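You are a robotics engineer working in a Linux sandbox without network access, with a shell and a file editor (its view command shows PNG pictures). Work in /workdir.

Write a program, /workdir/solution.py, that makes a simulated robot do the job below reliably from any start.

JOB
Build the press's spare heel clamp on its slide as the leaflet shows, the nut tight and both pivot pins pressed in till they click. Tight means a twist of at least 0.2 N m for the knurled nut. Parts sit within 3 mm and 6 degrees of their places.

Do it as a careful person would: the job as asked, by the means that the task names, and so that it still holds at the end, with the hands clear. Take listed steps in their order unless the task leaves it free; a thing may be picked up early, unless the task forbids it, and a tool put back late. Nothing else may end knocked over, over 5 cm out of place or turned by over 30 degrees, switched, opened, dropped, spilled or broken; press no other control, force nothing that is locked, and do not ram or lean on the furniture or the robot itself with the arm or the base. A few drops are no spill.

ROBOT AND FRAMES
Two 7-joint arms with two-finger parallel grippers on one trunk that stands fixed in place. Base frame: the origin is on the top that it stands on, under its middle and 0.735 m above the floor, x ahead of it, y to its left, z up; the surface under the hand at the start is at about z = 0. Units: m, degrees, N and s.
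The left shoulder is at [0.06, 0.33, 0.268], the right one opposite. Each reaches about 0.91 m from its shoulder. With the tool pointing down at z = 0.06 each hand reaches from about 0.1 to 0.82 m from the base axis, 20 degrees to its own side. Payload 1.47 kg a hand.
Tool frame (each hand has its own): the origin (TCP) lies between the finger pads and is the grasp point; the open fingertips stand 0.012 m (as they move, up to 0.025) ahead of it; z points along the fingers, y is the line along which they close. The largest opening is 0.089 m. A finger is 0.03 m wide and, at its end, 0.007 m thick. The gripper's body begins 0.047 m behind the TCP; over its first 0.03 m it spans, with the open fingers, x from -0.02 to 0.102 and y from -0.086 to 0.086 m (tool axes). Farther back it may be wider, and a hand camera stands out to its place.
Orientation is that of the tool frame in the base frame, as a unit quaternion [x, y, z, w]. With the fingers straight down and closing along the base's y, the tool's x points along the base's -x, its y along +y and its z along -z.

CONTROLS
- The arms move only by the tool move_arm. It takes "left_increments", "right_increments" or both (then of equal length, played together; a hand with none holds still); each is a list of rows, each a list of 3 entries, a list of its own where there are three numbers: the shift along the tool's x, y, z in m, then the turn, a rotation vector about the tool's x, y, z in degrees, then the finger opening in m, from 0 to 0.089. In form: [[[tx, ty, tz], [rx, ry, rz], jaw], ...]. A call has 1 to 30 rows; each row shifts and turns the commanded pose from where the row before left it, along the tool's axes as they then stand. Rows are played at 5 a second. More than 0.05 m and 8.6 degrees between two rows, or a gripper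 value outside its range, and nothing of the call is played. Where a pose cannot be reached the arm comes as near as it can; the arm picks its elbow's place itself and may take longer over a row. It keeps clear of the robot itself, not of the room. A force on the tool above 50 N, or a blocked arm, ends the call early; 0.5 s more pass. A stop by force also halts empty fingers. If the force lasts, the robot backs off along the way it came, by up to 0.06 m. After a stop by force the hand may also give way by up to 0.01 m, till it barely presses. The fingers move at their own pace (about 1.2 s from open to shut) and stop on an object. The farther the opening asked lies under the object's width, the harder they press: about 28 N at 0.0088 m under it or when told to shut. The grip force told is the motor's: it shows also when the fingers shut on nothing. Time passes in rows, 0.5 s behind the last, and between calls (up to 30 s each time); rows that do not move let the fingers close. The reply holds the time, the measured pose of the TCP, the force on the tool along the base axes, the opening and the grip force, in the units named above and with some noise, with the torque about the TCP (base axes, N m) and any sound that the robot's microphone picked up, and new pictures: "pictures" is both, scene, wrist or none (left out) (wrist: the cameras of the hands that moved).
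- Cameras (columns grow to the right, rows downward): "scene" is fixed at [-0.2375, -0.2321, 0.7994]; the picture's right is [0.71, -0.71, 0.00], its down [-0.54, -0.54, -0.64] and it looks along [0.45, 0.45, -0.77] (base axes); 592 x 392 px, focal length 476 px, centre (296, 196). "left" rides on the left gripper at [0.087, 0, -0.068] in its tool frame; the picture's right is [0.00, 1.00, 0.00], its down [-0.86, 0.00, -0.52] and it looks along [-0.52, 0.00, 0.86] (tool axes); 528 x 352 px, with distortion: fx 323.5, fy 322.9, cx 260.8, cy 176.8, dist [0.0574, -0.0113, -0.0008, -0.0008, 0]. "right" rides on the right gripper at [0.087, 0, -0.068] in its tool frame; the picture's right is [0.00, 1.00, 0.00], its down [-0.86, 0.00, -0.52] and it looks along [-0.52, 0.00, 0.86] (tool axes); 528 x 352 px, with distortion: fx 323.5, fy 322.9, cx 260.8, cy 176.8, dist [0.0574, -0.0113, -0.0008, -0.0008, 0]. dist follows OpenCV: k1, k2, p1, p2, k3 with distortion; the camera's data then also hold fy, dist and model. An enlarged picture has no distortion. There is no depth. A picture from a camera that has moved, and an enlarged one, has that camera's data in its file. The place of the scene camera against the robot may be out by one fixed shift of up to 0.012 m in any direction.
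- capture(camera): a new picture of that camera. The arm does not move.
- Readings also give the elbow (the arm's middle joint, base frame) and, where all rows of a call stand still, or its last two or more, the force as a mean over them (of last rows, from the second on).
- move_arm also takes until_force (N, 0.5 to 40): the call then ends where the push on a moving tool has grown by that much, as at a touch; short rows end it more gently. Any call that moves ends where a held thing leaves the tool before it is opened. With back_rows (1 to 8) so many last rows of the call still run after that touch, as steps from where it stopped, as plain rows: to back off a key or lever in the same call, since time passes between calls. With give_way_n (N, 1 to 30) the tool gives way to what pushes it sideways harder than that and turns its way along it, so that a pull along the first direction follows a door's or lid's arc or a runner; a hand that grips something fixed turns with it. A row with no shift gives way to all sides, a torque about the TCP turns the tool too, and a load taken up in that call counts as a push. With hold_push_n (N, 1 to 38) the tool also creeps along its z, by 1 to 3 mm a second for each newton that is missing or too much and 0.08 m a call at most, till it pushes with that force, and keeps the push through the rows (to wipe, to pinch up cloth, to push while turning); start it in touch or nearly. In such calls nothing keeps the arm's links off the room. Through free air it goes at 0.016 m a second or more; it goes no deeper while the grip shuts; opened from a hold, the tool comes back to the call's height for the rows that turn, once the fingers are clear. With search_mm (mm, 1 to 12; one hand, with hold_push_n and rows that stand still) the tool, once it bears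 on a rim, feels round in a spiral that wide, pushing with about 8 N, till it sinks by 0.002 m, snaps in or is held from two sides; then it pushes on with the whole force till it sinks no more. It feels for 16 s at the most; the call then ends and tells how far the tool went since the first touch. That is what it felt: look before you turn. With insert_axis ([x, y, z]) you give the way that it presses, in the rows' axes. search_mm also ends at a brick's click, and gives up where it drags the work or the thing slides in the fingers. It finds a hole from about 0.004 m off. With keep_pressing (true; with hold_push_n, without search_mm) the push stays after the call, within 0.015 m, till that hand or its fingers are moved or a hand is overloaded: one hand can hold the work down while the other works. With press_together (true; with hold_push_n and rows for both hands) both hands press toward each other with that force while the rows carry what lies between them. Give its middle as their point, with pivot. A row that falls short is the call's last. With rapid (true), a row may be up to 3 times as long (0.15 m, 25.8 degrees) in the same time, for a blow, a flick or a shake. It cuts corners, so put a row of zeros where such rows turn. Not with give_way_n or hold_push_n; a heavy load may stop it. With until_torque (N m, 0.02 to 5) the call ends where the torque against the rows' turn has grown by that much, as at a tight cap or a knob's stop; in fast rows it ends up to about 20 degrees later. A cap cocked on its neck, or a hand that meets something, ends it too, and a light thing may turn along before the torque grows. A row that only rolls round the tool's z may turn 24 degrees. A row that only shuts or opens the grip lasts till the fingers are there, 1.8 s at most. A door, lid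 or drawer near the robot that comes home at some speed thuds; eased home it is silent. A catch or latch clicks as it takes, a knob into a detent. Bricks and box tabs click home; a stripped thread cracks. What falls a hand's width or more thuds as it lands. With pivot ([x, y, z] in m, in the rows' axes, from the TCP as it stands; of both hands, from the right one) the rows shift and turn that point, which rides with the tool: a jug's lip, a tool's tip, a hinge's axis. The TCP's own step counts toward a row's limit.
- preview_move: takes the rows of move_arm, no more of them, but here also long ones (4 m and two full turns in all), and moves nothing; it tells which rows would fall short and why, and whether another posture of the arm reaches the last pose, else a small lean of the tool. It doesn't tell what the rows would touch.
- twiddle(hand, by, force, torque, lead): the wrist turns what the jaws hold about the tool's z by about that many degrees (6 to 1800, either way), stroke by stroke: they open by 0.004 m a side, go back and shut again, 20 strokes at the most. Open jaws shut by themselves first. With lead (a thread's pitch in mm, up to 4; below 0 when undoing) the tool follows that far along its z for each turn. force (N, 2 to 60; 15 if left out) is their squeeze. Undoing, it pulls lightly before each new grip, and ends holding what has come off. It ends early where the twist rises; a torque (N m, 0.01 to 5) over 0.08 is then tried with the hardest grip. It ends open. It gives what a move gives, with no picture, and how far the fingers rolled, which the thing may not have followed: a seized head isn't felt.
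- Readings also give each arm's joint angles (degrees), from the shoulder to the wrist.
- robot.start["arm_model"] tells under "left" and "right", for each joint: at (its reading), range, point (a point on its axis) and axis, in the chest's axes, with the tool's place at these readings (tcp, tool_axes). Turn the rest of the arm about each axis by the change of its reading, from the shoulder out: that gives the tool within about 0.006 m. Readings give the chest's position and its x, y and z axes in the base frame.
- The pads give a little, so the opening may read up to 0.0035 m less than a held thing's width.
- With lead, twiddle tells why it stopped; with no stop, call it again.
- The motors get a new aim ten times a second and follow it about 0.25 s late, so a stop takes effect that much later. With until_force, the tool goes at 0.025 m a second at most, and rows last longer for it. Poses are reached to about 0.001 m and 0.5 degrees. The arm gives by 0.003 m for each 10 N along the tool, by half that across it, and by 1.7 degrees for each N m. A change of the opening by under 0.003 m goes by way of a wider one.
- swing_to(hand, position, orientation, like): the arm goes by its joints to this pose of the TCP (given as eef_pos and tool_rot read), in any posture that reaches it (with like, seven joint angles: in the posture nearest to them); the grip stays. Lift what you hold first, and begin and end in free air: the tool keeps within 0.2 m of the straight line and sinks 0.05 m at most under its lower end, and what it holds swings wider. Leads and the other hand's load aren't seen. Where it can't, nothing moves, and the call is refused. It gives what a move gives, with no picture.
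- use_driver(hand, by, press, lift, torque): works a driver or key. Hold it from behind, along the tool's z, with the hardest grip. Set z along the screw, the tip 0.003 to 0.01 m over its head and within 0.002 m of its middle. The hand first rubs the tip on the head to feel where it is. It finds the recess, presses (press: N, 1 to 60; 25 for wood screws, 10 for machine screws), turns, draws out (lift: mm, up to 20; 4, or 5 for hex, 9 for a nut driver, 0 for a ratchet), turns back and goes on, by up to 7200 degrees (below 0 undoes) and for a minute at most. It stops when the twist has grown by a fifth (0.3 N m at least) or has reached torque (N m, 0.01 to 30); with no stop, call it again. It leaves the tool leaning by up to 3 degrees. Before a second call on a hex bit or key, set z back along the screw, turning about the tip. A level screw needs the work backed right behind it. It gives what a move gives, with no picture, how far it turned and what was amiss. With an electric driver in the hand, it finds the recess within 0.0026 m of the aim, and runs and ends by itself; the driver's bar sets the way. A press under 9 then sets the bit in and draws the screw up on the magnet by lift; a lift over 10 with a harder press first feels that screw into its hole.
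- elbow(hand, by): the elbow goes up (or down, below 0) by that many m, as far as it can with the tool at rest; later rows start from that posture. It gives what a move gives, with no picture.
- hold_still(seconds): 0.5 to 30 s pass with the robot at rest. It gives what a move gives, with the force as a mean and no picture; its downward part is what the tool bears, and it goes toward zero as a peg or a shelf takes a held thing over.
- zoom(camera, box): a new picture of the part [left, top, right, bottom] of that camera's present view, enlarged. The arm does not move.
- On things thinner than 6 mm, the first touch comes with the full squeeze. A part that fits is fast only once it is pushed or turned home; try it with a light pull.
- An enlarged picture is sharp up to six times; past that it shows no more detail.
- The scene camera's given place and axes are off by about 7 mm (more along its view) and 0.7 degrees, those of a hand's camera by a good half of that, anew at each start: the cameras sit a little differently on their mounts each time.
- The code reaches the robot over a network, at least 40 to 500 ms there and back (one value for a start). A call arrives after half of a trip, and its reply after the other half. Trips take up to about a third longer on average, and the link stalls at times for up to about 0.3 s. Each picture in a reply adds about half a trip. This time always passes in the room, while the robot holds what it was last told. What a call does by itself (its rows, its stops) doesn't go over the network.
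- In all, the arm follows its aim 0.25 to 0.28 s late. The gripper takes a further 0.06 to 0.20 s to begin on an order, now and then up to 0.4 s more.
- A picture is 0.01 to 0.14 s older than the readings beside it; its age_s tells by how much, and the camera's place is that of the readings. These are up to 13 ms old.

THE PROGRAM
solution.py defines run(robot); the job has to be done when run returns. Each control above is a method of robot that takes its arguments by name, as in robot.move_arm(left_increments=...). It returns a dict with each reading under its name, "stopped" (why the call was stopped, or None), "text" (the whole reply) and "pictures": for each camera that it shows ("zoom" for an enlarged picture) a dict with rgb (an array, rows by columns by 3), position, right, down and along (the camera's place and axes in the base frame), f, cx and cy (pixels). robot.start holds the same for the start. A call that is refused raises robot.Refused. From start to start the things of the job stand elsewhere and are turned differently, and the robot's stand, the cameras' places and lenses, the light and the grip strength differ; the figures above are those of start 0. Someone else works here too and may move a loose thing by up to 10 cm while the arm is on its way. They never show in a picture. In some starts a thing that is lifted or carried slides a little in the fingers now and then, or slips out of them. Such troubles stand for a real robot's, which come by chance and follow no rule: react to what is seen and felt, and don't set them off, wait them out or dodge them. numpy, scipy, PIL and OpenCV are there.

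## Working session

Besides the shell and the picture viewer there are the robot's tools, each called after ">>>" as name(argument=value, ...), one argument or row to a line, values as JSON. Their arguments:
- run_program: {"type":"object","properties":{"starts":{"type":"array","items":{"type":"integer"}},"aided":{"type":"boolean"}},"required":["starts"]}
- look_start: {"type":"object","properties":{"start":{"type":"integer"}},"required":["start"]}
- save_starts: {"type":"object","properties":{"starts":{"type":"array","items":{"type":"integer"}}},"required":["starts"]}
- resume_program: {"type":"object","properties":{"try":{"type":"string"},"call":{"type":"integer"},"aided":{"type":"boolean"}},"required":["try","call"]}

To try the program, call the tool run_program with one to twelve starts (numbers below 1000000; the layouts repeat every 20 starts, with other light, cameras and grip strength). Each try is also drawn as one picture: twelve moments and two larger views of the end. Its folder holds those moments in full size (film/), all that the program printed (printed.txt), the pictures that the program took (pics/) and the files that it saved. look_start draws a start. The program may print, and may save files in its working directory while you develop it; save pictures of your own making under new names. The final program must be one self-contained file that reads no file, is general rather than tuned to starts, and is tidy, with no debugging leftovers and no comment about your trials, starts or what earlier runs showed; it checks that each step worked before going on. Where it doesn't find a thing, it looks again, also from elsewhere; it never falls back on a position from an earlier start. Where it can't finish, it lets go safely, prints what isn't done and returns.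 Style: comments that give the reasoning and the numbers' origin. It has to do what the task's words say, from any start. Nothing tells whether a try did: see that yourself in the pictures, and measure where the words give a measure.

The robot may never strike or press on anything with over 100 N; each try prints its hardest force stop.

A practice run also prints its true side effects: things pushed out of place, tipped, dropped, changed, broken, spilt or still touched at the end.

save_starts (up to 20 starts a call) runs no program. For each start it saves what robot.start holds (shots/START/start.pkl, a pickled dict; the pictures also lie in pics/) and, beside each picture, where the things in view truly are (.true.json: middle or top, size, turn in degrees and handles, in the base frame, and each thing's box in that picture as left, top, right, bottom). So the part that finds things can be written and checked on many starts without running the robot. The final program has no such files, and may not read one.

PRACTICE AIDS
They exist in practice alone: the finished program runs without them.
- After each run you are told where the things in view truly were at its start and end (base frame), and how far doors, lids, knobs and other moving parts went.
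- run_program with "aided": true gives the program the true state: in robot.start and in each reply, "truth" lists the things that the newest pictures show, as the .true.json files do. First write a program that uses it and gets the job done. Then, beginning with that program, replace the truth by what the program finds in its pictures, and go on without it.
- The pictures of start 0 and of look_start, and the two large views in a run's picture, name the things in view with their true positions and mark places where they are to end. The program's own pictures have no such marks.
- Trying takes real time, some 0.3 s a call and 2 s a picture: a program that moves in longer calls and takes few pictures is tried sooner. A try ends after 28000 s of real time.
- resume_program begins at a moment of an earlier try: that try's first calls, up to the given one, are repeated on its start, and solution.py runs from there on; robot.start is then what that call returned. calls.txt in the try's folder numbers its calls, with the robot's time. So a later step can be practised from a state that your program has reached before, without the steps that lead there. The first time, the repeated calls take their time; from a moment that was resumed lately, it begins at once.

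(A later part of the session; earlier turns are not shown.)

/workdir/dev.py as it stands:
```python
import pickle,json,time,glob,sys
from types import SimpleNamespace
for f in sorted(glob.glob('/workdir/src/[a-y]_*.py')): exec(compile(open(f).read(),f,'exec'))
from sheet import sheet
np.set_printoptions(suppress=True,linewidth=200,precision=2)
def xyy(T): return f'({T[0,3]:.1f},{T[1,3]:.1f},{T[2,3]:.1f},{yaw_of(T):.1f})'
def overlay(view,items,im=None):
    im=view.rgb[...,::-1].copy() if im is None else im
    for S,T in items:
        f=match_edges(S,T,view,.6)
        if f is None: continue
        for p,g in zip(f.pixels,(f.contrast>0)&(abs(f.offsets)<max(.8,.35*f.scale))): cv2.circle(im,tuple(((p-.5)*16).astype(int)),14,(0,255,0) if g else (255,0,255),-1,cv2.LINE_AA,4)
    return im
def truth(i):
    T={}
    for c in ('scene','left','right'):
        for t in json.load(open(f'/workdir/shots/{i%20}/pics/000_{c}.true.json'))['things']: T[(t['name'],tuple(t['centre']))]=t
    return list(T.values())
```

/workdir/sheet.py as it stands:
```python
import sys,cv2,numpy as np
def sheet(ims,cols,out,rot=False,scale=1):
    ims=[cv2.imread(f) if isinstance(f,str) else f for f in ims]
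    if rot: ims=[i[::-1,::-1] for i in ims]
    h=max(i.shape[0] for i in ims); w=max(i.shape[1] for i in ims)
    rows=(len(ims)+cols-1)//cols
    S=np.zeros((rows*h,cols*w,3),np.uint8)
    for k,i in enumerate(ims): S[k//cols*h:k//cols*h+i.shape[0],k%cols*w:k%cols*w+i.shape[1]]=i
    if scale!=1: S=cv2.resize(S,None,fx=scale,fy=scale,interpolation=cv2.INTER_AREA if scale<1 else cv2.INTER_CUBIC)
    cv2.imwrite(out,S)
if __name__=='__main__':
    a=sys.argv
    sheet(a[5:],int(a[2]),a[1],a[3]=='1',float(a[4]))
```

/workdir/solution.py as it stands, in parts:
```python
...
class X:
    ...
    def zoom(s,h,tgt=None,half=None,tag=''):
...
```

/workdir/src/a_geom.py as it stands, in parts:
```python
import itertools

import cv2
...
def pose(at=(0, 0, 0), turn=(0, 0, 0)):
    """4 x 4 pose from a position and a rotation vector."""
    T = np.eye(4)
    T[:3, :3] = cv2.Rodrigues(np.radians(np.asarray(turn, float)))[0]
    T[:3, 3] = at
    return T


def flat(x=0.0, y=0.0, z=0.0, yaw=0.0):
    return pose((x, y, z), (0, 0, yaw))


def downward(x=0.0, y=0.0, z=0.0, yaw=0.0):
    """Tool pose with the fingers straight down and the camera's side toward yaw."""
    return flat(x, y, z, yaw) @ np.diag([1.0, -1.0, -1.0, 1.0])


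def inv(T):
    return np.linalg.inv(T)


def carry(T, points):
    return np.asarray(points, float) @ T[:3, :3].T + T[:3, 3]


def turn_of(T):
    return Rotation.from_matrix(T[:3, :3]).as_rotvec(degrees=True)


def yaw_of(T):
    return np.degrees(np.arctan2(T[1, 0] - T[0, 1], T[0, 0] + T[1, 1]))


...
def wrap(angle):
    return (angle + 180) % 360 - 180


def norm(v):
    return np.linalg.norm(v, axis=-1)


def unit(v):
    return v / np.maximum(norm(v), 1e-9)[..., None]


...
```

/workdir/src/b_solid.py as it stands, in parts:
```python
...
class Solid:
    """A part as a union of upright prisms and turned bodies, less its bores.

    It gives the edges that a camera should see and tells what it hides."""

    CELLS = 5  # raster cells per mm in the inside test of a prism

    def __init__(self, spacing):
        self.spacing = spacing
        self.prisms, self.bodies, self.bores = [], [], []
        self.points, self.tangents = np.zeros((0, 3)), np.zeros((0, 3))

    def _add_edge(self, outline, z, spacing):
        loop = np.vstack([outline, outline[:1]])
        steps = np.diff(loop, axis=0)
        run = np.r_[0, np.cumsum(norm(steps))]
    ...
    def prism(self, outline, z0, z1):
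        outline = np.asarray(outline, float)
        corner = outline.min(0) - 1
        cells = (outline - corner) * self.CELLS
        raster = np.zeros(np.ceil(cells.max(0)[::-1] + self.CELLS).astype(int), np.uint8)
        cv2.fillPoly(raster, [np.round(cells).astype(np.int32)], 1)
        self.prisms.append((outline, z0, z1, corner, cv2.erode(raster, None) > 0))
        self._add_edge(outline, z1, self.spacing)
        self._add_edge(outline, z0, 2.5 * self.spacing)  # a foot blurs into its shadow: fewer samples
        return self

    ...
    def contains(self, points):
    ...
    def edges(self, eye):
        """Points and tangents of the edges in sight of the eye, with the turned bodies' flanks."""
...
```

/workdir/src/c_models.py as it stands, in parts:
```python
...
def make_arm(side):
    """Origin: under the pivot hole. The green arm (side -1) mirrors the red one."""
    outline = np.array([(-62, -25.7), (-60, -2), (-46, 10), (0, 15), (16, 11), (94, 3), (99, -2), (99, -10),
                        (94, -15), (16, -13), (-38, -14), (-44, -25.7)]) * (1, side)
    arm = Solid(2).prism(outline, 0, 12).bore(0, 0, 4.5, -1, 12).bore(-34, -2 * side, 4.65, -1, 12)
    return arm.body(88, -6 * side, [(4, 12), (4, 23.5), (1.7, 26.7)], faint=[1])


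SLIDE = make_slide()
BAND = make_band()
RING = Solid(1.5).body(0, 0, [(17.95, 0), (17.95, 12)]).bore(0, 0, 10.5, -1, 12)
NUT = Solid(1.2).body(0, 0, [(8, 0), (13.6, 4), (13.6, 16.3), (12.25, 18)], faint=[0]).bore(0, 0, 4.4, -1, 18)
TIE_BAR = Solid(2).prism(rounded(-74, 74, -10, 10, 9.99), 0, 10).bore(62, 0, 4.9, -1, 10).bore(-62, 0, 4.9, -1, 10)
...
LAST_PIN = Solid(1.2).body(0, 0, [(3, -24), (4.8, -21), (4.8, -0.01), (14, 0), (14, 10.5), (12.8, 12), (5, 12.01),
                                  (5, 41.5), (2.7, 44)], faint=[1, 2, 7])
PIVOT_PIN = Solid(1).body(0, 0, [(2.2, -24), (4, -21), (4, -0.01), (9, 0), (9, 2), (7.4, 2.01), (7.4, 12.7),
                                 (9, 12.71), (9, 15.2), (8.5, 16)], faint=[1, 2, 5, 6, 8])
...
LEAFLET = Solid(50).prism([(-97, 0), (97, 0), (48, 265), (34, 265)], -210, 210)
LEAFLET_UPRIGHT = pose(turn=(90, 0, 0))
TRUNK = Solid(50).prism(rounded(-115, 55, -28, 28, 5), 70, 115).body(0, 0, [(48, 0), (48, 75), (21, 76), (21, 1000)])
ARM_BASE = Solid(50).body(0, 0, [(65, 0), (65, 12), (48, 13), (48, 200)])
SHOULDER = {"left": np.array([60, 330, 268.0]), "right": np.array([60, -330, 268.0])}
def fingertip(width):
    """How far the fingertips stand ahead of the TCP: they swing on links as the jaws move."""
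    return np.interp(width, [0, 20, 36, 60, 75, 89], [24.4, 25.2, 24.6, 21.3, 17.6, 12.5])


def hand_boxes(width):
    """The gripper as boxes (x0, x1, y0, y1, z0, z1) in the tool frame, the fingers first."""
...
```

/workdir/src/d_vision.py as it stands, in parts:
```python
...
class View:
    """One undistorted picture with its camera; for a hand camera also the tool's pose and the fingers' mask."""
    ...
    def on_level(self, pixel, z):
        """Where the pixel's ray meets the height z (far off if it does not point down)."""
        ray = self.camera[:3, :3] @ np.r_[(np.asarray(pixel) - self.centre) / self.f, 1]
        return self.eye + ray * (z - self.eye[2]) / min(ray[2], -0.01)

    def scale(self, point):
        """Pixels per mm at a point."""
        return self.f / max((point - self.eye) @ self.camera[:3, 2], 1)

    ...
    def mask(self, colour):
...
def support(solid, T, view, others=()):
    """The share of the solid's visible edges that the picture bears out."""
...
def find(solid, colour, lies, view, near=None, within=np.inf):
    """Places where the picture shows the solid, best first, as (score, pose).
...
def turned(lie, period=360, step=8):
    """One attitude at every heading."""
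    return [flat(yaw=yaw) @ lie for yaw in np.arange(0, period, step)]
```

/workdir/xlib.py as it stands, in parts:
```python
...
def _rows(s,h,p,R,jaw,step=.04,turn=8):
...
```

View /workdir/pics/a.png

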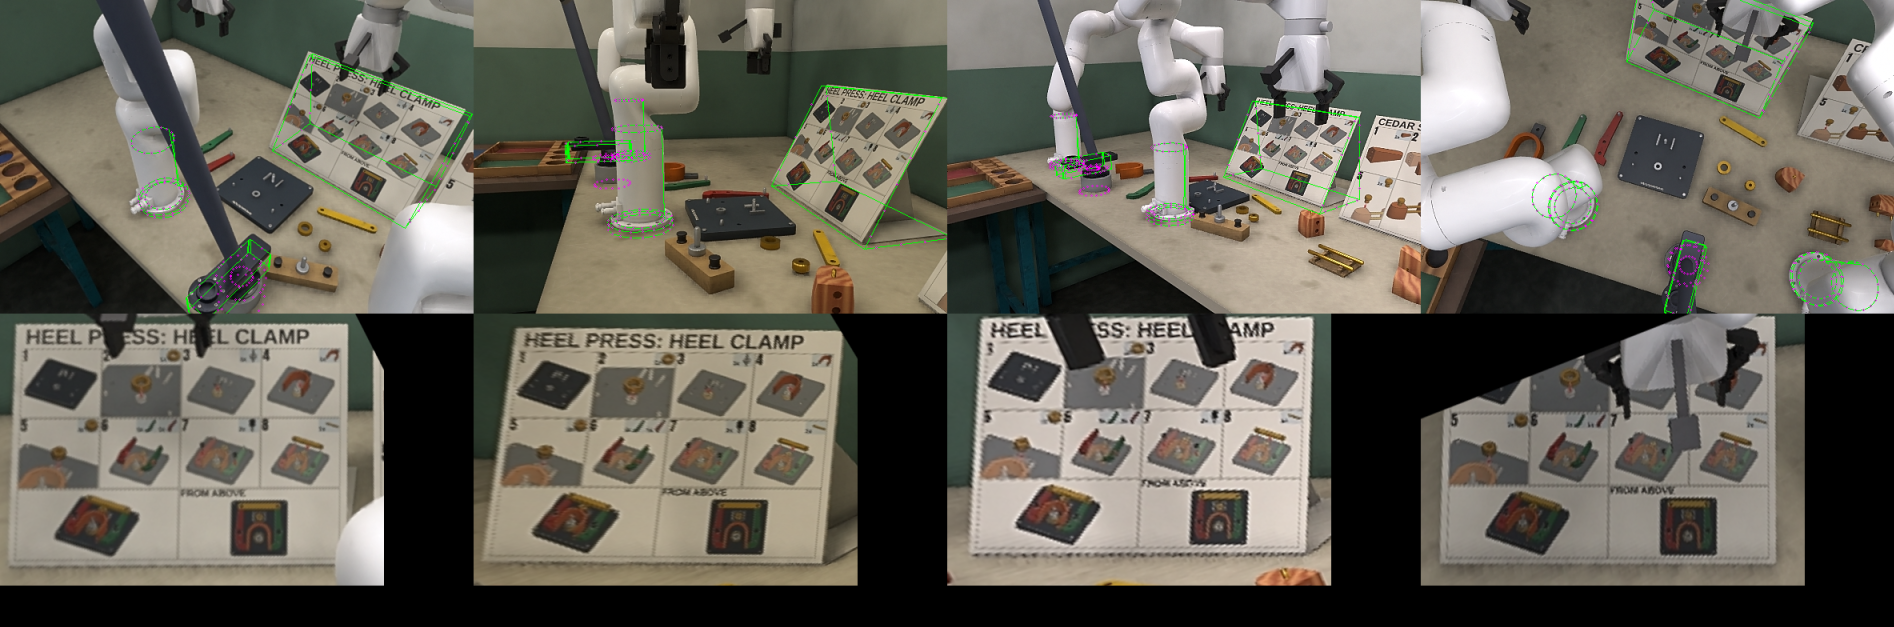

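```bash
cd /workdir; sed -i 's/^TRUNK = .*/TRUNK = Solid(50).prism(rounded(-115, 68, -28, 28, 5), 70, 115).body(0, 0, [(48, 0), (48, 75), (21, 76), (21, 400)])/' src/c_models.py
cat > src/e_motion.py <<'E'
# ---------------------------------------------------------------- moving

class Setback(Exception):
    """A step did not go as planned; it may be tried again."""


class Slipped(Setback):
    """The held part has left the fingers."""


@functools.lru_cache(maxsize=None)
def hand_points(width, margin):
    """Points over the gripper's undersides and flanks, widened sideways by the margin."""
    points = []
    for k, (x0, x1, y0, y1, z0, z1) in enumerate(hand_boxes(width)):
        step, grow, sink = (4.5, margin, 0) if k < 4 else (8, margin, 1) if k < 10 else (22, margin + 6, 6)
        x, y = (np.linspace(a - grow, b + grow, int((b - a + 2 * grow) / step) + 2) for a, b in ((x0, x1), (y0, y1)))
        points += itertools.product(x, y, [z1 + sink] if k < 10 else [z1 + sink, (z0 + z1) / 2, z0])
    return np.array(points)


class Bench:
    """What is known to stand where: name -> (solid, pose)."""

    def __init__(self):
        self.things = {"trunk": (TRUNK, flat())}
        for side, shoulder in SHOULDER.items():
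            self.things[side + " base"] = (ARM_BASE, flat(*shoulder[:2]))

    def touches(self, points, but=()):
        for name, (solid, T) in self.things.items():
            if name not in but:
                local = carry(inv(T), points)
                near = ((local > solid.points.min(0) - solid.spacing) & (local < solid.points.max(0) + solid.spacing)).all(1)
                if near.any() and solid.contains(local[near]).any():
                    return True
        return False

    def clearance(self, T, width, but=()):
        """Roughly how much room the gripper has at the pose T: 0 if it would touch something."""
        for margin in (9, 5, 3, 1.5):
            if not self.touches(carry(T, hand_points(width, margin)), but):
                return margin
        return 0


class Hand:
    """One arm. Rows act on the commanded pose, which the robot does not report, so it is tracked here as `aim`."""

    SCATTER = 0.6  # the joints settle in steps of about 0.15 degrees: the tool stands this far from its aim

    def __init__(self, robot, side):
        self.robot, self.side, self.shoulder = robot, side, SHOULDER[side]
        self.jaw, self.mount_error, self.calibrated, self.parked = 89, np.eye(4), False, False
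        self.read(robot.start)
        self.reset_aim()

    def read(self, reply):
        self.reply = reply
        self.T = pose(1000 * np.array(reply[self.side + "_eef_pos"]))
        self.T[:3, :3] = Rotation.from_quat(reply[self.side + "_tool_rot"]).as_matrix()
        self.width = 1000 * reply[self.side + "_width"]
        self.force = np.array(reply[self.side + "_wrist_force"])
        self.moment = np.array(reply[self.side + "_moment"])
        self.joints = np.array(reply[self.side + "_joint angles"])

    def reset_aim(self):
        self.aim, self.doubt, self.turn_samples = self.T.copy(), self.SCATTER ** 2, 1

    def correct_aim(self, travel):
        """Averages the scattered readings into the aim (a scalar Kalman filter); only valid without load."""
        self.doubt += (0.003 * travel) ** 2 + 0.01
        gain = self.doubt / (self.doubt + self.SCATTER ** 2)
        self.doubt *= 1 - gain
        self.turn_samples = min(self.turn_samples + 1, 5)
        miss = inv(self.aim) @ self.T
        self.aim = self.aim @ pose(gain * miss[:3, 3], turn_of(miss) / self.turn_samples)

    def rows(self, poses, jaws):
        steps = [inv(a) @ b for a, b in zip([self.aim] + poses, poses)]
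        return {self.side + "_increments": [[np.round(step[:3, 3] / 1000, 7).tolist(), np.round(turn_of(step), 5).tolist(),
                                             float(jaw) / 1000] for step, jaw in zip(steps, jaws)]}

    def play(self, poses, jaws=None, **options):
        """Moves through the poses, one a row. Returns whether a stop that was asked for ended the move."""
        jaws = [self.jaw] * len(poses) if jaws is None else jaws
        for k in range(0, len(poses), 30):
            start, end = self.aim, poses[k:k + 30][-1]
            self.read(self.robot.move_arm(**self.rows(poses[k:k + 30], jaws[k:k + 30]), **options))
            self.jaw = jaws[k:k + 30][-1]
            stopped = self.reply["stopped"] or ""
            miss = inv(end) @ self.T
            astray = norm(miss[:3, 3]) > 6 or norm(turn_of(miss)) > 2.5
            if stopped or astray or "hold_push_n" in options:
                self.reset_aim()
            else:
                self.aim = end.copy()
                if norm(self.force[:2]) < 2.5 and self.force[2] < 2:
                    self.correct_aim(norm(end[:3, 3] - start[:3, 3]))
            if "left the tool" in stopped:
                raise Slipped("the part slipped out of the fingers")
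            if stopped and options:
                return True
            if stopped or (astray and not options):
                raise Setback(f"the {self.side} hand did not get to its goal {stopped}")
        return False

    def line(self, goal, step, **options):
        """Straight to the goal in rows of at most `step`."""
        change = inv(self.aim) @ goal
        count = int(max(norm(change[:3, 3]) / step, norm(turn_of(change)) / 5)) + 1
        return self.play([self.aim @ pose(s * change[:3, 3], s * turn_of(change))
                          for s in np.arange(1, count + 1) / count], **options)

    def rise(self, by, step=10, **options):
        return self.line(flat(z=by) @ self.aim, step, **options)

    def grip(self, width):
        self.play([self.aim], [width])

    def rest(self):
        """Lets the arm settle; the force and the moment are then means."""
        self.read(self.robot.hold_still(seconds=0.5))

    def polar(self, T):
        """A pose as azimuth, radius and height about the shoulder, yaw against the azimuth, and lean (2 numbers).

        Joint 7 ends where that yaw is near 180, so paths in these numbers never run into its stop."""
        dx, dy = T[:2, 3] - self.shoulder[:2]
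        azimuth, yaw = np.degrees(np.arctan2(dy, dx)), yaw_of(T @ downward())
        lean = turn_of(flat(yaw=-azimuth) @ T @ inv(downward(yaw=yaw - azimuth)))
        return np.r_[azimuth, np.hypot(dx, dy), T[2, 3], wrap(yaw - azimuth), lean[:2]]

    def from_polar(self, q):
        return flat(*self.shoulder[:2], 0, q[0]) @ pose((q[1], 0, q[2]), (q[4], q[5], 0)) @ downward(yaw=q[3])

    def sweep(self, start, goal, step=40.0, turn=8.0):
        """Poses on an arc round the shoulder from start (left out) to goal."""
        a, b = self.polar(start), self.polar(goal)
        d = b - a
        way = norm([np.radians(d[0]) * max(a[1], b[1]), d[1], d[2]])
        leaning = norm(d[4:]) + abs(np.radians(d[0])) * max(norm(a[4:]), norm(b[4:]))
        count = int(max(way / step, (abs(d[0] + d[3]) + leaning) / turn)) + 1
        return [self.from_polar(a + d * k / count) for k in range(1, count + 1)]

    def arm_at(self, T):
        """Wrist and elbow of the upright arm with the tool at T (link lengths from the robot's arm model)."""
        flange = carry(T, (0, 0, -247)) - self.shoulder
        outward = unit(flange * (1, 1, 0))
        wrist = flange - 76 * unit(outward - T[:3, 2] * (outward @ T[:3, 2]))
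        bend = np.arccos(np.clip((298 ** 2 + norm(wrist) ** 2 - 351 ** 2) / (2 * 298 * norm(wrist)), -1, 1))
        slope = np.arctan2(wrist[2], wrist @ outward) + bend
        return wrist + self.shoulder, self.shoulder + 298 * (np.cos(slope) * outward + (0, 0, np.sin(slope)))

    def strain(self, T):
        """A cost for an awkward pose: the arm folded (limit 135) or stretched (limit 648), or joint 7 near its end."""
        stretch = norm(self.arm_at(T)[0] - self.shoulder)
        twist = abs(self.polar(T)[3])
        if stretch > 640 or twist > 165:
            return np.inf
        return max(0, 150 - stretch) / 20 + max(0, stretch - 400) / 150 + max(0, twist - 125) / 12 + twist / 400

    def reaches(self, goals):
        """Asks the robot whether it can go through these poses."""
        poses = []
        for goal in goals:
            poses += self.sweep(poses[-1] if poses else self.aim, goal, 150, 60)
        try:
            return "every row is in reach" in self.robot.preview_move(**self.rows(poses, [self.jaw] * len(poses)))["text"]
        except self.robot.Refused:
            return False

    def look(self, at=None):
        """A picture from this hand's camera, enlarged round the given points if there are any."""
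        own = self.robot.start["pictures"][self.side]
        size = np.array(own["rgb"].shape[1::-1])
        low, high = np.zeros(2), size
        if at is not None:
            local = carry(inv(self.T @ CAMERA_MOUNT @ self.mount_error), at)
            pixels = local[:, :2] / np.maximum(local[:, 2:], 1) * own["f"] + (own["cx"], own["cy"])
            half = size * np.clip((np.ptp(pixels, axis=0) / size).max(), 0.25, 1) / 2
            centre = np.clip((pixels.min(0) + pixels.max(0)) / 2, half, size - half)
            low, high = centre - half, centre + half
        reply = self.robot.zoom(camera=self.side, box=[int(round(v)) for v in (*low, *high)])
        return View(reply["pictures"]["zoom"], self.mount_error, self.T, self.width)


CAMERA_MOUNT = pose((86.5, 0, -68), (0, -31.13, 0)) @ flat(yaw=90)  # columns: right, down, along in tool axes
E
cat > src/f_parts.py <<'E'
# ---------------------------------------------------------------- the leaflet's steps

@dataclasses.dataclass
class Grasp:
    """Where the pads' middle meets a part (its frame), and how the tool is turned and pitched about that point."""
    at: tuple
    yaw: float
    pitch: float
    tips: float  # height of the fingers' lowest corner in the part's frame
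    cost: float = 0.0

    def tool(self, width):
        pitch = np.radians(self.pitch)
        beyond = (self.at[2] - self.tips - 12 * abs(np.sin(pitch))) / np.cos(pitch)  # 12: half a rounded fingertip
        return downward(*self.at, self.yaw) @ pose(turn=(0, self.pitch, 0)) @ flat(z=beyond - fingertip(width))


@dataclasses.dataclass
class Part:
    name: str
    solid: Solid
    colour: str
    seat: np.ndarray  # its pose on the slide
    symmetry: int     # the turn about its z that leaves it the same; 0 for round parts
    width: float      # between the shut jaws
    depth: float      # how far above its seat it first meets its stud, boss or hole
    grasps: list
    wide_berth: tuple = (0, 0, 0)  # sideways offset on the way down, to pass the band's wall

    @property
    def foot(self):
        return self.solid.points[:, 2].min()

    def box(self, T, margin):
        low, high = self.solid.points.min(0) - (margin, margin, 0), self.solid.points.max(0) + (margin, margin, 0)
        return carry(T, list(itertools.product(*zip(low, high))))


def grasps(places, tips, pitch_cost):
    """Grasps at each (point, yaw, cost), upright or pitched; a pitched tool gets closer to the arm's own base."""
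    return [Grasp(at, yaw, pitch, tips, cost + pitch_cost * abs(pitch) / 10)
            for at, yaw, cost in places for pitch in (0, -10, 10, -20, 20)]


def clamp_parts():
    """The parts in the leaflet's order, steps 2 to 8."""
    def arm(name, colour, side):
        # Gripped just behind its centre of mass, square to the mean of the two tapering flanks.
        places = [((32, -1.8 * side, 7), yaw - 3.7 * side, 0) for yaw in (0, 180)]
        return Part(name, make_arm(side), colour, flat(20, 68 * side, 18), 360, 23.7, 11,
                    grasps(places, 2.2, 1.0), (0, 4 * side, 0))

    def pivot_pin(name, side):
        return Part(name, PIVOT_PIN, "black", flat(20, 68 * side, 30), 0, 18, 24, grasps([((0, 0, 9), 0, 0)], 0.6, 2.0))

    # The band is held by the crown of its wall, in line with the tab; the inner pad rests on its two edges.
    crown = [((-27, 0, 29), yaw, 0) for yaw in (-90, 90)]
    # The bar is held off its middle where the nut would be in the fingers' way.
    along_bar = [((x, 0, 6), yaw, abs(x) / 60) for x in (0, -18, 18) for yaw in (0, 180)]
    return [
        Part("height ring", RING, "brass", flat(0, 0, 18), 0, 35.6, 8, grasps([((0, 0, 7), 0, 0)], 2.2, 1.0)),
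        Part("last pin", LAST_PIN, "steel", flat(0, 0, 30), 0, 10, 20, grasps([((0, 0, 29), 0, 0)], 14.5, 0.6)),
        Part("heel band", BAND, "orange", flat(71, 0, 18), 360, 13, 26, grasps(crown, 20, 1.0)),
        Part("knurled nut", NUT, "brass", flat(71, 0, 28), 0, 27.4, 16, grasps([((0, 0, 11), 0, 0)], 6, 1.5)),
        arm("red arm", "red", 1),
        arm("green arm", "green", -1),
        pivot_pin("red arm's pivot pin", 1),
        pivot_pin("green arm's pivot pin", -1),
        Part("tie bar", TIE_BAR, "brass", flat(108, 0, 30, 90), 180, 19.8, 15, grasps(along_bar, 2.2, 1.2)),
    ]
E
cat > src/g_job.py <<'E'
# ---------------------------------------------------------------- the job

HIGH = 330  # a TCP this high clears the leaflet, the tallest thing on the bench
BACK_WALL = Solid(500).prism([(480, -1500), (1500, -1500), (1500, 1500), (480, 1500)], 0, 2000)  # in the slide's frame


class Workplace:
    """Both hands and what they know of the bench: getting about, and finding things."""

    def __init__(self, robot):
        self.robot = robot
        self.hands = [Hand(robot, "left"), Hand(robot, "right")]
        self.bench = Bench()
        self.slide = None

    # -- getting about

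    def blocked(self, hand, T, load=None, but=()):
        points = carry(T, hand_points(round(max(hand.jaw, hand.width)), 9))
        if load is not None:
            points = np.vstack([points, carry(T, load)])
        elbow = hand.arm_at(T)[1] + 70 * np.vstack([np.eye(3), -np.eye(3)])
        return self.bench.touches(np.vstack([points - (0, 0, 6), elbow]), but)

    def travel(self, hand, goal, load=None, but=()):
        """Up, across and down to the goal, no higher than needed. `load` holds a carried part's points (tool frame)."""
        hang = 0 if load is None else max(0, load[:, 2].max() - 25)
        lowest = 95 + hang  # the fingertips pass over other things on the bench, which stand up to 60 tall
        step = 40 if load is None else 22
        if norm(goal[:2, 3] - hand.aim[:2, 3]) < 30:
            lowest = 0
        for height in (lowest, 130 + hang, 180 + hang, 250, HIGH + hang):
            corners = [hand.aim] + [flat(z=max(0, height - T[2, 3])) @ T for T in (hand.aim, goal)] + [goal]
            if not any(self.blocked(hand, T, load, but) for T in hand.sweep(corners[1], corners[2], 25, 15)[:-1]):
                break
        poses = [T for a, b in zip(corners, corners[1:]) if not np.allclose(a, b) for T in hand.sweep(a, b, step)]
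        hand.parked = False
        hand.play(poses + [goal])

    def park(self, hand):
        """Moves the hand up and aside, well clear of the other hand's work."""
        work = np.array([carry(self.slide, (x, y, 0))[:2] for x in (-100, 130) for y in (-230, 0, 200, 400)])
        toward = hand.polar(self.slide @ downward())[0]
        now = hand.polar(hand.aim)
        spots = [hand.from_polar([toward + turn, 300, HIGH + 10, np.clip(now[3], -100, 100), 0, 0])
                 for turn in range(-140, 141, 10) if abs(toward + turn) < 115]
        spots.sort(key=lambda T: abs(hand.polar(T)[0] - toward) - min(400, norm(work - T[:2, 3]).min()))
        for spot in spots:
            if not self.blocked(hand, spot) and hand.reaches([flat(z=max(0, 150 - now[2])) @ hand.aim, spot]):
                self.travel(hand, spot)
                break
        hand.parked = True

    def take_turn(self, hand):
        for other in self.hands:
            if other is not hand and not other.parked:
                self.park(other)

    def look_at(self, point, distance, hands=None, slant=10, twist=None):
        """Points a hand camera at the point, about `slant` off the vertical, and returns the hand and its picture."""
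        choices = []
        for hand in hands or self.hands:
            now = hand.polar(hand.aim)
            for yaw, off in itertools.product(range(0, 360, 20), (0, 15, 31)):
                T = downward(yaw=yaw) @ pose(turn=(0, 31 - off, 0))
                T[:3, 3] = point - carry(T @ CAMERA_MOUNT, (0, 0, distance))
                turn = abs(hand.polar(T)[3] - now[3]) / 200 if twist is None else abs(hand.polar(T)[3] - twist) / 25
                choices.append((hand.strain(T) + abs(off - slant) / 25 + turn + 0.5 * hand.parked, hand, T))
        choices = (c for c in sorted(choices, key=lambda c: c[0]) if c[0] < np.inf and not self.blocked(*c[1:]))
        for _, hand, T in itertools.islice(choices, 12):
            if self.slide is not None:
                self.take_turn(hand)
            if hand.reaches([flat(z=max(0, 110 - hand.aim[2, 3])) @ hand.aim, T]):
                self.travel(hand, T)
                return hand, hand.look()
        raise Setback("no camera can get to see that spot")

    # -- finding the fixed things

    def find_slide(self):
        """The scene camera suggests places; a hand camera, kept above the leaflet's height, makes sure."""
        for hand in self.hands:
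            hand.rise(max(0, HIGH - hand.T[2, 3]), 40)
        lies = turned(flat())
        scene = View(self.robot.start["pictures"]["scene"])
        spots = [carry(T, (33, 0, 18)) for _, T in find(SLIDE, "slate", lies, scene)]
        spots += [np.array([300.0, y, 18]) for y in (100, -350, 400, -120, -600)]
        seen = []
        for spot in spots:
            if any(norm(spot - old) < 100 for old in seen) or spot[0] < 120:
                continue
            seen.append(spot)
            with contextlib.suppress(Setback):
                for _ in range(2):
                    _, view = self.look_at(spot, 440, slant=0)
                    found = find(SLIDE, "slate", lies, view)
                    if not found:
                        break
                    score, T = found[0]
                    if score > 0.62:
                        self.set_slide(T)
                        return [view, scene]
                    spot = carry(T, (33, 0, 18))
        raise Setback("the slide was not found")

    def set_slide(self, T):
        self.slide = T
        self.bench.things.update(slide=(SLIDE, T), wall=(BACK_WALL, T))

    def find_leaflet(self, views):
        """Places the leaflet by its two dark pictures of the finished clamp: 43 up, 76 before its middle, 202 apart."""
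        for view in views:
            dark = cv2.morphologyEx(view.mask("black").astype(np.uint8), cv2.MORPH_CLOSE, np.ones((5, 5)))
            red, green, marks = view.mask("red"), view.mask("green"), []
            for contour in cv2.findContours(cv2.morphologyEx(dark, cv2.MORPH_OPEN, np.ones((7, 7))),
                                            cv2.RETR_EXTERNAL, cv2.CHAIN_APPROX_SIMPLE)[0]:
                inside = cv2.fillConvexPoly(np.zeros_like(dark), cv2.convexHull(contour), 1) > 0
                centre = view.on_level(np.argwhere(inside).mean(0)[::-1], 43)
                area = inside.sum() / view.scale(centre) ** 2
                if 1500 < area < 8000 and min(red[inside].mean(), green[inside].mean()) > 0.02:
                    marks.append(carry(inv(self.slide), centre))
            for a, b in itertools.permutations(marks, 2):
                if abs(norm(a - b) - 202) < 25 and a[1] - b[1] > 150 and a[0] + b[0] > 300:
                    yaw = np.degrees(np.arctan2(b[0] - a[0], a[1] - b[1]))
                    T = self.slide @ flat(*(a + b)[:2] / 2, 0, yaw) @ flat(76 - 10)  # 10 nearer, to be safe
                    self.bench.things["leaflet"] = (LEAFLET, T @ LEAFLET_UPRIGHT)
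                    return True
        return False

    def calibrate(self, hand):
        """Finds how the camera really sits on the hand, and where the slide is, from four views round it."""
        views = []
        twists = [115, 40, -40, -115][::1 if hand.polar(hand.aim)[3] > 0 else -1]
        for twist, distance, slant in zip(twists, (270, 230, 300, 250), (31, 15, 31, 15)):
            with contextlib.suppress(Setback):
                views.append(self.look_at(carry(self.slide, (30, 0, 18)), distance, [hand], slant, twist)[1])
        others = [thing for name, thing in self.bench.things.items() if name not in ("slide", "wall")]
        T = fit(SLIDE, self.slide, views, (9, 7, 5, 4, 3, 2, 1.5, 1, 0.8, 0.8), others=others, mount=True)
        if len(views) < 3 or np.median([support(SLIDE, T, view, others) for view in views]) < 0.5:
            raise Setback(f"the {hand.side} camera's views of the slide do not agree")
        hand.mount_error, hand.calibrated = inv(views[0].stated) @ views[0].camera, True
        self.set_slide(flat(*T[:2, 3], 0, yaw_of(T)))
E
cat > src/h_run.py <<'E'
def run(robot):
    w = Workplace(robot)
    views = w.find_slide()
    print('slide', xyy(w.slide), 'leaflet', w.find_leaflet(views[:1]), w.find_leaflet(views[1:]))
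    for spot in ((130, 0, 0), (20, 300, 0), (20, -190, 0)):
        hand, view = w.look_at(carry(w.slide, spot), 440, slant=0)
        print(hand.side, w.find_leaflet([view]), hand.joints)
    for hand in w.hands:
        try:
            w.calibrate(hand)
            print(hand.side, xyy(w.slide), hand.mount_error[:3, 3], turn_of(hand.mount_error), hand.joints)
        except Setback as e:
            print(e)
E
cat > src/z_dev.py <<'E'
import pickle as _pk, traceback as _tb
np.set_printoptions(suppress=True,linewidth=200,precision=2)
def xyy(T): return f'({T[0,3]:.1f},{T[1,3]:.1f},{T[2,3]:.1f},{yaw_of(T):.1f})'
_LOG=[]
_look=Hand.look
def _look2(self,at=None):
    v=_look(self,at)
    _LOG.append(dict(side=self.side,who=[f.name for f in _tb.extract_stack()[-4:-1]],pic=dict(rgb=cv2.imencode('.png',v.rgb)[1],f=v.f,cx=v.centre[0],cy=v.centre[1],position=v.stated[:3,3]/1000,right=v.stated[:3,0],down=v.stated[:3,1],along=v.stated[:3,2]),mount=self.mount_error,tool=self.T,width=self.width,t=self.reply['t']))
    return v
Hand.look=_look2
_run=run
def run(robot):
    try: _run(robot)
    finally: _pk.dump(_LOG,open('log.pkl','wb'))
E
python3 - <<'E'
s=open('/workdir/src/a_geom.py').read()
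s=s.replace("import itertools\n","import contextlib\nimport dataclasses\nimport functools\nimport itertools\nfrom types import SimpleNamespace\n")
open('/workdir/src/a_geom.py','w').write(s)
s=open('/workdir/src/b_solid.py').read()
s=s.replace('''    CELLS = 5  # raster cells per mm in the inside test of a prism

''','').replace('self.CELLS','self.cells').replace("self.spacing = spacing\n","self.spacing = spacing  # between the points sampled along an edge\n        self.cells = min(5, 20 / spacing)  # raster cells per mm in a prism's inside test\n").replace("outline.min(0) - 1\n","outline.min(0) - 3 / self.cells\n").replace("cells.max(0)[::-1] + self.cells","cells.max(0)[::-1] + 3")
open('/workdir/src/b_solid.py','w').write(s)
E
cat > build.sh <<'E'
#!/bin/bash
# build.sh [dev]
cd /workdir; python3 - "$1" <<'P'
import glob,sys
fs=sorted(glob.glob('src/[a-y]_*.py'))+(['src/z_dev.py'] if sys.argv[1] else [])
if sys.argv[1] not in ('','dev'): fs.append(sys.argv[1])
s='\n\n\n'.join(open(f).read().strip('\n') for f in fs)+'\n'
compile(s,'solution.py','exec'); open('solution.py','w').write(s)
P
E
chmod +x build.sh; ./build.sh dev; cat >> dev.py <<'E'
def load(run):
    L=pickle.load(open(glob.glob(f'/workdir/runs/{run:03d}_*/log.pkl')[0],'rb')); V=[]
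    for l in L:
        l['pic']['rgb']=cv2.imdecode(l['pic']['rgb'],1); v=View(l['pic'],l['mount'],l['tool'],l['width']); v.l=l; V.append(v)
    return V
E
python3 -c "import solution"
```

```text
(no output)
```

>>> run_program(
  starts=[0,7,14],
)

```text
start 0: the program crashed; ended at 14 s after 7 calls; force stops 1, the hardest at 62 N; side effects: none; picture: runs/008_start0/film.png
truly, at the start (base frame, m): height ring middle [0.233, -0.069, 0.006], turned 167.0 degrees; last pin middle [0.102, -0.1, 0.038], turned -165.0 degrees; heel band middle [0.219, 0.454, 0.018], turned -105.0 degrees; clamp arm middle [0.28, 0.231, 0.014], turned -98.0 degrees; clamp arm middle [0.273, 0.337, 0.014], turned -88.0 degrees; tie bar middle [0.315, -0.106, 0.005], turned -86.0 degrees; knurled nut middle [0.265, -0.142, 0.009], turned -143.0 degrees; pivot pin middle [0.089, -0.049, 0.024], turned -165.0 degrees; pivot pin middle [0.116, -0.15, 0.024], turned -165.0 degrees; heel clamp leaflet middle [0.537, 0.016, 0.133], turned -105.0 degrees
truly, at the end (base frame, m): height ring middle [0.233, -0.069, 0.006], turned 167.0 degrees; last pin middle [0.102, -0.1, 0.038], turned -165.0 degrees; heel band middle [0.219, 0.454, 0.018], turned -105.0 degrees; clamp arm middle [0.28, 0.231, 0.014], turned -98.0 degrees; clamp arm middle [0.273, 0.337, 0.014], turned -88.0 degrees; tie bar middle [0.315, -0.106, 0.005], turned -86.0 degrees; knurled nut middle [0.265, -0.142, 0.009], turned -143.0 degrees; pivot pin middle [0.089, -0.049, 0.024], turned -165.0 degrees; pivot pin middle [0.116, -0.15, 0.024], turned -165.0 degrees; heel clamp leaflet middle [0.537, 0.016, 0.133], turned -105.0 degrees; pin block middle [0.102, -0.1, 0.014], turned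 -75.0 degrees
slide (221.7,78.6,-0.9,0.0) leaflet False False
Traceback (most recent call last):
  File "solution.py", line 899, in run
    try: _run(robot)
         ~~~~^^^^^^^
  File "solution.py", line 877, in run
    hand, view = w.look_at(carry(w.slide, spot), 440, slant=0)
                 ~~~~~~~~~^^^^^^^^^^^^^^^^^^^^^^^^^^^^^^^^^^^^
  File "solution.py", line 799, in look_at
    self.take_turn(hand)
    ~~~~~~~~~~~~~~^^^^^^
  File "solution.py", line 784, in take_turn
    self.park(other)
    ~~~~~~~~~^^^^^^^
  File "solution.py", line 777, in park
    self.travel(hand, spot)
    ~~~~~~~~~~~^^^^^^^^^^^^
  File "solution.py", line 765, in travel
    hand.play(poses + [goal])
    ~~~~~~~~~^^^^^^^^^^^^^^^^
  File "solution.py", line 570, in play
    raise Setback(f"the {self.side} hand did not get to its goal {stopped}")
<run_path>.Setback: the left hand did not get to its goal stopped in row 19 (left hand): the force on the tool passed its limit at 62 N (the readings are from after the stop) (hand on the other arm); the commanded pose is now the measured one

start 7: the program crashed; ended at 22 s after 12 calls; force stops 0; side effects: none; picture: runs/008_start7/film.png
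truly, at the start (base frame, m): height ring middle [0.495, 0.437, 0.006], turned -67.0 degrees; last pin middle [0.59, 0.325, 0.038], turned -79.0 degrees; heel band middle [0.19, -0.029, 0.018], turned 56.0 degrees; clamp arm middle [0.263, 0.174, 0.014], turned 53.0 degrees; clamp arm middle [0.178, 0.131, 0.014], turned 34.0 degrees; tie bar middle [0.371, 0.494, 0.005], turned 21.0 degrees; knurled nut middle [0.422, 0.43, 0.009], turned -33.0 degrees; pivot pin middle [0.539, 0.315, 0.024], turned -79.0 degrees; pivot pin middle [0.641, 0.335, 0.024], turned -79.0 degrees; heel clamp leaflet middle [0.215, 0.59, 0.133], turned 47.0 degrees; cedar heel block middle [0.575, 0.564, 0.025], turned 139.0 degrees; pin block middle [0.59, 0.325, 0.014], turned 11.0 degrees; brass tube middle [0.725, 0.604, 0.018], turned -45.0 degrees; brass tube middle [0.753, 0.576, 0.018], turned -45.0 degrees; tube rest middle [0.739, 0.591, 0.009], turned 45.0 degrees
truly, at the end (base frame, m): height ring middle [0.495, 0.437, 0.006], turned -67.0 degrees; last pin middle [0.59, 0.325, 0.038], turned -79.0 degrees; heel band middle [0.19, -0.029, 0.018], turned 56.0 degrees; clamp arm middle [0.263, 0.174, 0.014], turned 53.0 degrees; clamp arm middle [0.178, 0.131, 0.014], turned 34.0 degrees; tie bar middle [0.371, 0.494, 0.005], turned 21.0 degrees; knurled nut middle [0.422, 0.43, 0.009], turned -33.0 degrees; pivot pin middle [0.539, 0.315, 0.024], turned -79.0 degrees; pivot pin middle [0.641, 0.335, 0.024], turned -79.0 degrees; shoe care box middle [0.282, -0.517, 0.015], turned 135.0 degrees; blue polish tin middle [0.579, -0.616, 0.015], turned 132.0 degrees; black polish tin middle [0.512, -0.697, 0.015], turned 122.0 degrees
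slide (385.2,275.3,-0.1,135.0) leaflet False False
left False [-30.8 -51.2  37.3 134.9  -2.8  92.2  94. ]
Traceback (most recent call last):
  File "solution.py", line 899, in run
    try: _run(robot)
         ~~~~^^^^^^^
  File "solution.py", line 877, in run
    hand, view = w.look_at(carry(w.slide, spot), 440, slant=0)
                 ~~~~~~~~~^^^^^^^^^^^^^^^^^^^^^^^^^^^^^^^^^^^^
  File "solution.py", line 801, in look_at
    self.travel(hand, T)
    ~~~~~~~~~~~^^^^^^^^^
  File "solution.py", line 765, in travel
    hand.play(poses + [goal])
    ~~~~~~~~~^^^^^^^^^^^^^^^^
  File "solution.py", line 570, in play
    raise Setback(f"the {self.side} hand did not get to its goal {stopped}")
<run_path>.Setback: the left hand did not get to its goal stopped in row 17 (left hand): the arm was blocked (upper arm on something outside); the commanded pose is now the measured one

start 14: the program ran to its end; ended at 66 s after 71 calls; force stops 0; side effects: none; picture: runs/008_start14/film.png
truly, at the start (base frame, m): height ring middle [0.221, -0.422, 0.006], turned -178.0 degrees; last pin middle [0.14, -0.467, 0.038], turned 160.0 degrees; heel band middle [0.235, 0.078, 0.018], turned -85.0 degrees; clamp arm middle [0.158, -0.111, 0.014], turned -87.0 degrees; tie bar middle [0.328, -0.473, 0.005], turned -97.0 degrees; knurled nut middle [0.247, -0.501, 0.009], turned 162.0 degrees; pivot pin middle [0.157, -0.418, 0.024], turned 160.0 degrees; pivot pin middle [0.122, -0.516, 0.024], turned 160.0 degrees; brass tube middle [0.174, -0.74, 0.018], turned 180.0 degrees; brass tube middle [0.214, -0.74, 0.018], turned 180.0 degrees; tube rest middle [0.195, -0.74, 0.009], turned -90.0 degrees; heel clamp leaflet middle [0.491, -0.353, 0.133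], turned -99.0 degrees; cedar side wing middle [0.194, -0.921, 0.024], turned -43.0 degrees; cedar heel block middle [0.292, -0.606, 0.025], turned 4.0 degrees; cedar toe block middle [0.299, -0.899, 0.026], turned -168.0 degrees; pin block middle [0.14, -0.467, 0.014], turned -110.0 degrees
truly, at the end (base frame, m): height ring middle [0.221, -0.422, 0.006], turned -178.0 degrees; last pin middle [0.14, -0.467, 0.038], turned 160.0 degrees; clamp arm middle [0.158, -0.111, 0.014], turned -87.0 degrees; clamp arm middle [0.346, -0.072, 0.014], turned -87.0 degrees; tie bar middle [0.328, -0.473, 0.005], turned -97.0 degrees; knurled nut middle [0.247, -0.501, 0.009], turned 162.0 degrees; pivot pin middle [0.157, -0.418, 0.024], turned 160.0 degrees; pivot pin middle [0.122, -0.516, 0.024], turned 160.0 degrees; heel clamp leaflet middle [0.491, -0.353, 0.133], turned -99.0 degrees; pin block middle [0.14, -0.467, 0.014], turned -110.0 degrees; cedar heel block middle [0.292, -0.606, 0.025], turned 4.0 degrees
slide (217.4,-265.0,-1.7,0.2) leaflet False False
right False [-20.9 -57.9  42.  137.3   6.1  80.1  68.2]
right False [  6.5 -53.9  55.9 127.2  18.   69.9  51.7]
right False [-38.5 -66.   26.9 146.7  -5.3  88.1  74.8]
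left (219.1,-264.9,0.0,-0.3) [-0.47  0.46  9.25] [ 0.27 -0.19  0.19] [106.3  49.  -47.8  69.8  19.3  78.9 104. ]
right (219.4,-265.6,0.0,-0.1) [-0.45 -4.06 -1.67] [-0.38 -0.09  0.34] [  40.7  -53.5  -32.2  162.8  -11.8   74.4 -114.3]
```

```bash
cd /workdir; ls runs/008_start7/film | tail -3; cat > t.py <<'E'
from dev import *
ims=[]
for s in (0,7,14):
    f=sorted(glob.glob(f'runs/008_start{s}/film/*.png')); ims+=[cv2.resize(cv2.imread(x),(592,392)) for x in f[-1:]]
for s in (0,7,14): ims.append(sorted(glob.glob(f'runs/008_start{s}/pics/*zoom.png'))[min(s,1)])
sheet(ims,3,'pics/a.png')
E
python3 t.py
```

```text
09_22s.png
10_22s.png
11_22s.png
```

View /workdir/pics/a.png

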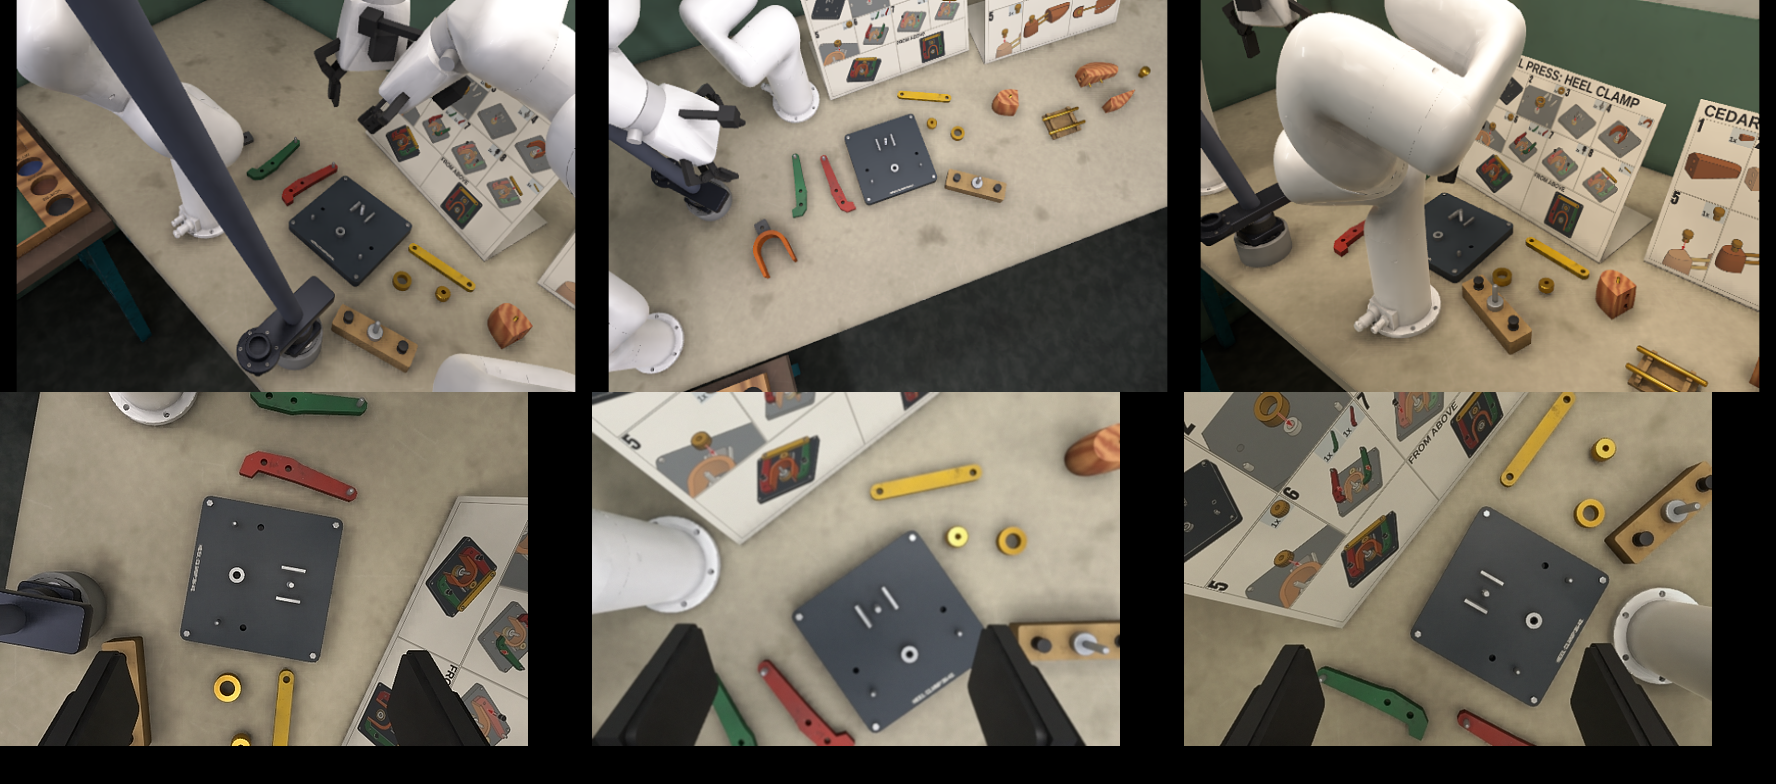

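```bash
cd /workdir
cat > t.py <<'E'
from dev import *
import xlib
st=pickle.load(open('shots/0/start.pkl','rb'))
def fk(m,q):
    T=flat(z=268); A=[];P=[]
    for a,p,d in zip(m['axis'],np.array(m['point'])*1e3,q-m['at']):
        A.append(T[:3,:3]@a); P.append(carry(T,p)); S=pose(turn=np.array(a)*d); S[:3,3]=p-S[:3,:3]@p; T=T@S
    E=pose(np.array(m['tcp'])*1e3); E[:3,:3]=np.array(m['tool_axes']).T
    return T@E,np.array(A),np.array(P)
def step(m,q,G,k,W,home):
    rg=np.array(m['range'])
    for it in range(4):
        T,A,P=fk(m,q); e=np.r_[(G[:3,3]-T[:3,3])/1e3,np.radians(turn_of(G@inv(T)))]
        J=np.vstack([np.cross(A,T[:3,3]-P).T/1e3,A.T]); Ji=W[:,None]*np.linalg.pinv(J*W)
        q=q+np.degrees(Ji@e)+(np.eye(7)-Ji@J)@(k*(home-q))*(it==0); q=np.clip(q,rg[:,0],rg[:,1])
    return q
segs=[]
for r in ('005','006'):
    L=pickle.load(open(f'runs/{r}_start0/log.pkl','rb'))
    for a,b in zip(L,L[1:]):
        h=a['hand']
        if h==b['hand'] and norm(np.array(a['read'][h+'_eef_pos'])-b['read'][h+'_eef_pos'])>.01 and b['tag'][:3] not in ('pre',): segs.append((h,a['read'],b['read']))
for name,k,W in (('minnorm',0,np.ones(7)),('mid .02',.02,np.ones(7)),('mid .1',.1,np.ones(7)),('home',.03,np.ones(7)),('home',.1,np.ones(7))):
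    errs=[]
    for h,a,b in segs:
        m=st['arm_model'][h]; q=np.array(a[h+'_joint angles']); q1=np.array(b[h+'_joint angles'])
        x=SimpleNamespace(pose=lambda h:(np.array(a[h+'_eef_pos']),Rotation.from_quat(a[h+'_tool_rot']).as_matrix()))
        G=fk(m,q)[0]
        for t,r,_ in xlib._rows(x,h,np.array(b[h+'_eef_pos']),Rotation.from_quat(b[h+'_tool_rot']).as_matrix(),0)[:-2]:
            G=G@pose(np.array(t)*1e3,r); q=step(m,q,G,k,W,np.array(m['at']) if name=='home' else np.mean(m['range'],1))
        errs.append(int((q-q1)[2]))
    print(name,k,np.mean(np.abs(errs)).round(1),errs)
print([round(float(norm(fk(st['arm_model'][h],np.array(b[h+'_joint angles']))[0][:3,3]-np.array(b[h+'_eef_pos'])*1e3)),1) for h,a,b in segs[::3]])
E
python3 t.py
```

```text
minnorm 0 2.7 [0, 0, 0, 0, 0, 0, 3, 0, 0, 0, -1, 0, 0, 4, 0, 0, -1, 0, -1, 0, 0, 31, -1, 0, 0, 0, 0, 0, 0, 0, 0, 0, 0, 0, 0, 0, 0, 0, 0, 0, 73, 0]
mid .02 0.02 3.6 [0, 1, 0, 1, 0, 0, 4, 1, 5, 4, 1, 2, 0, 4, 0, 0, 0, 1, 0, 1, 2, 32, 10, 5, 0, 0, 0, 0, 1, 0, 0, 0, 0, 0, 0, 0, 0, 0, 0, 0, 74, 2]
mid .1 0.1 8.4 [4, 5, 5, 7, 1, -1, 5, 7, 19, 9, 8, 9, -1, 2, 1, 2, 5, 5, 4, 5, 8, 36, 43, 32, 0, 0, 2, 4, 4, 2, 4, 5, 3, 1, 4, 2, 4, 2, 2, 1, 75, 12]
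home 0.03 5.0 [0, 0, -1, 2, 0, -1, 4, 7, 17, 12, 7, 6, 0, 3, 0, 0, 2, 3, 1, 1, 0, 30, 9, 4, 0, 0, -1, -2, 0, -1, 0, 0, -1, -3, 2, 1, 3, 1, 2, 2, 76, 4]
home 0.1 9.8 [0, 0, -1, 11, 0, -5, 6, 21, 38, 21, 22, 16, -1, 1, -1, 0, 8, 8, 6, 1, 0, 30, 31, 20, 0, 0, -3, -5, 1, -4, 0, 3, -2, -9, 9, 3, 10, 5, 8, 6, 82, 15]
[0.3, 0.5, 0.7, 0.5, 0.3, 0.3, 0.2, 0.2, 0.6, 0.5, 0.8, 0.6, 0.5, 0.3]
```

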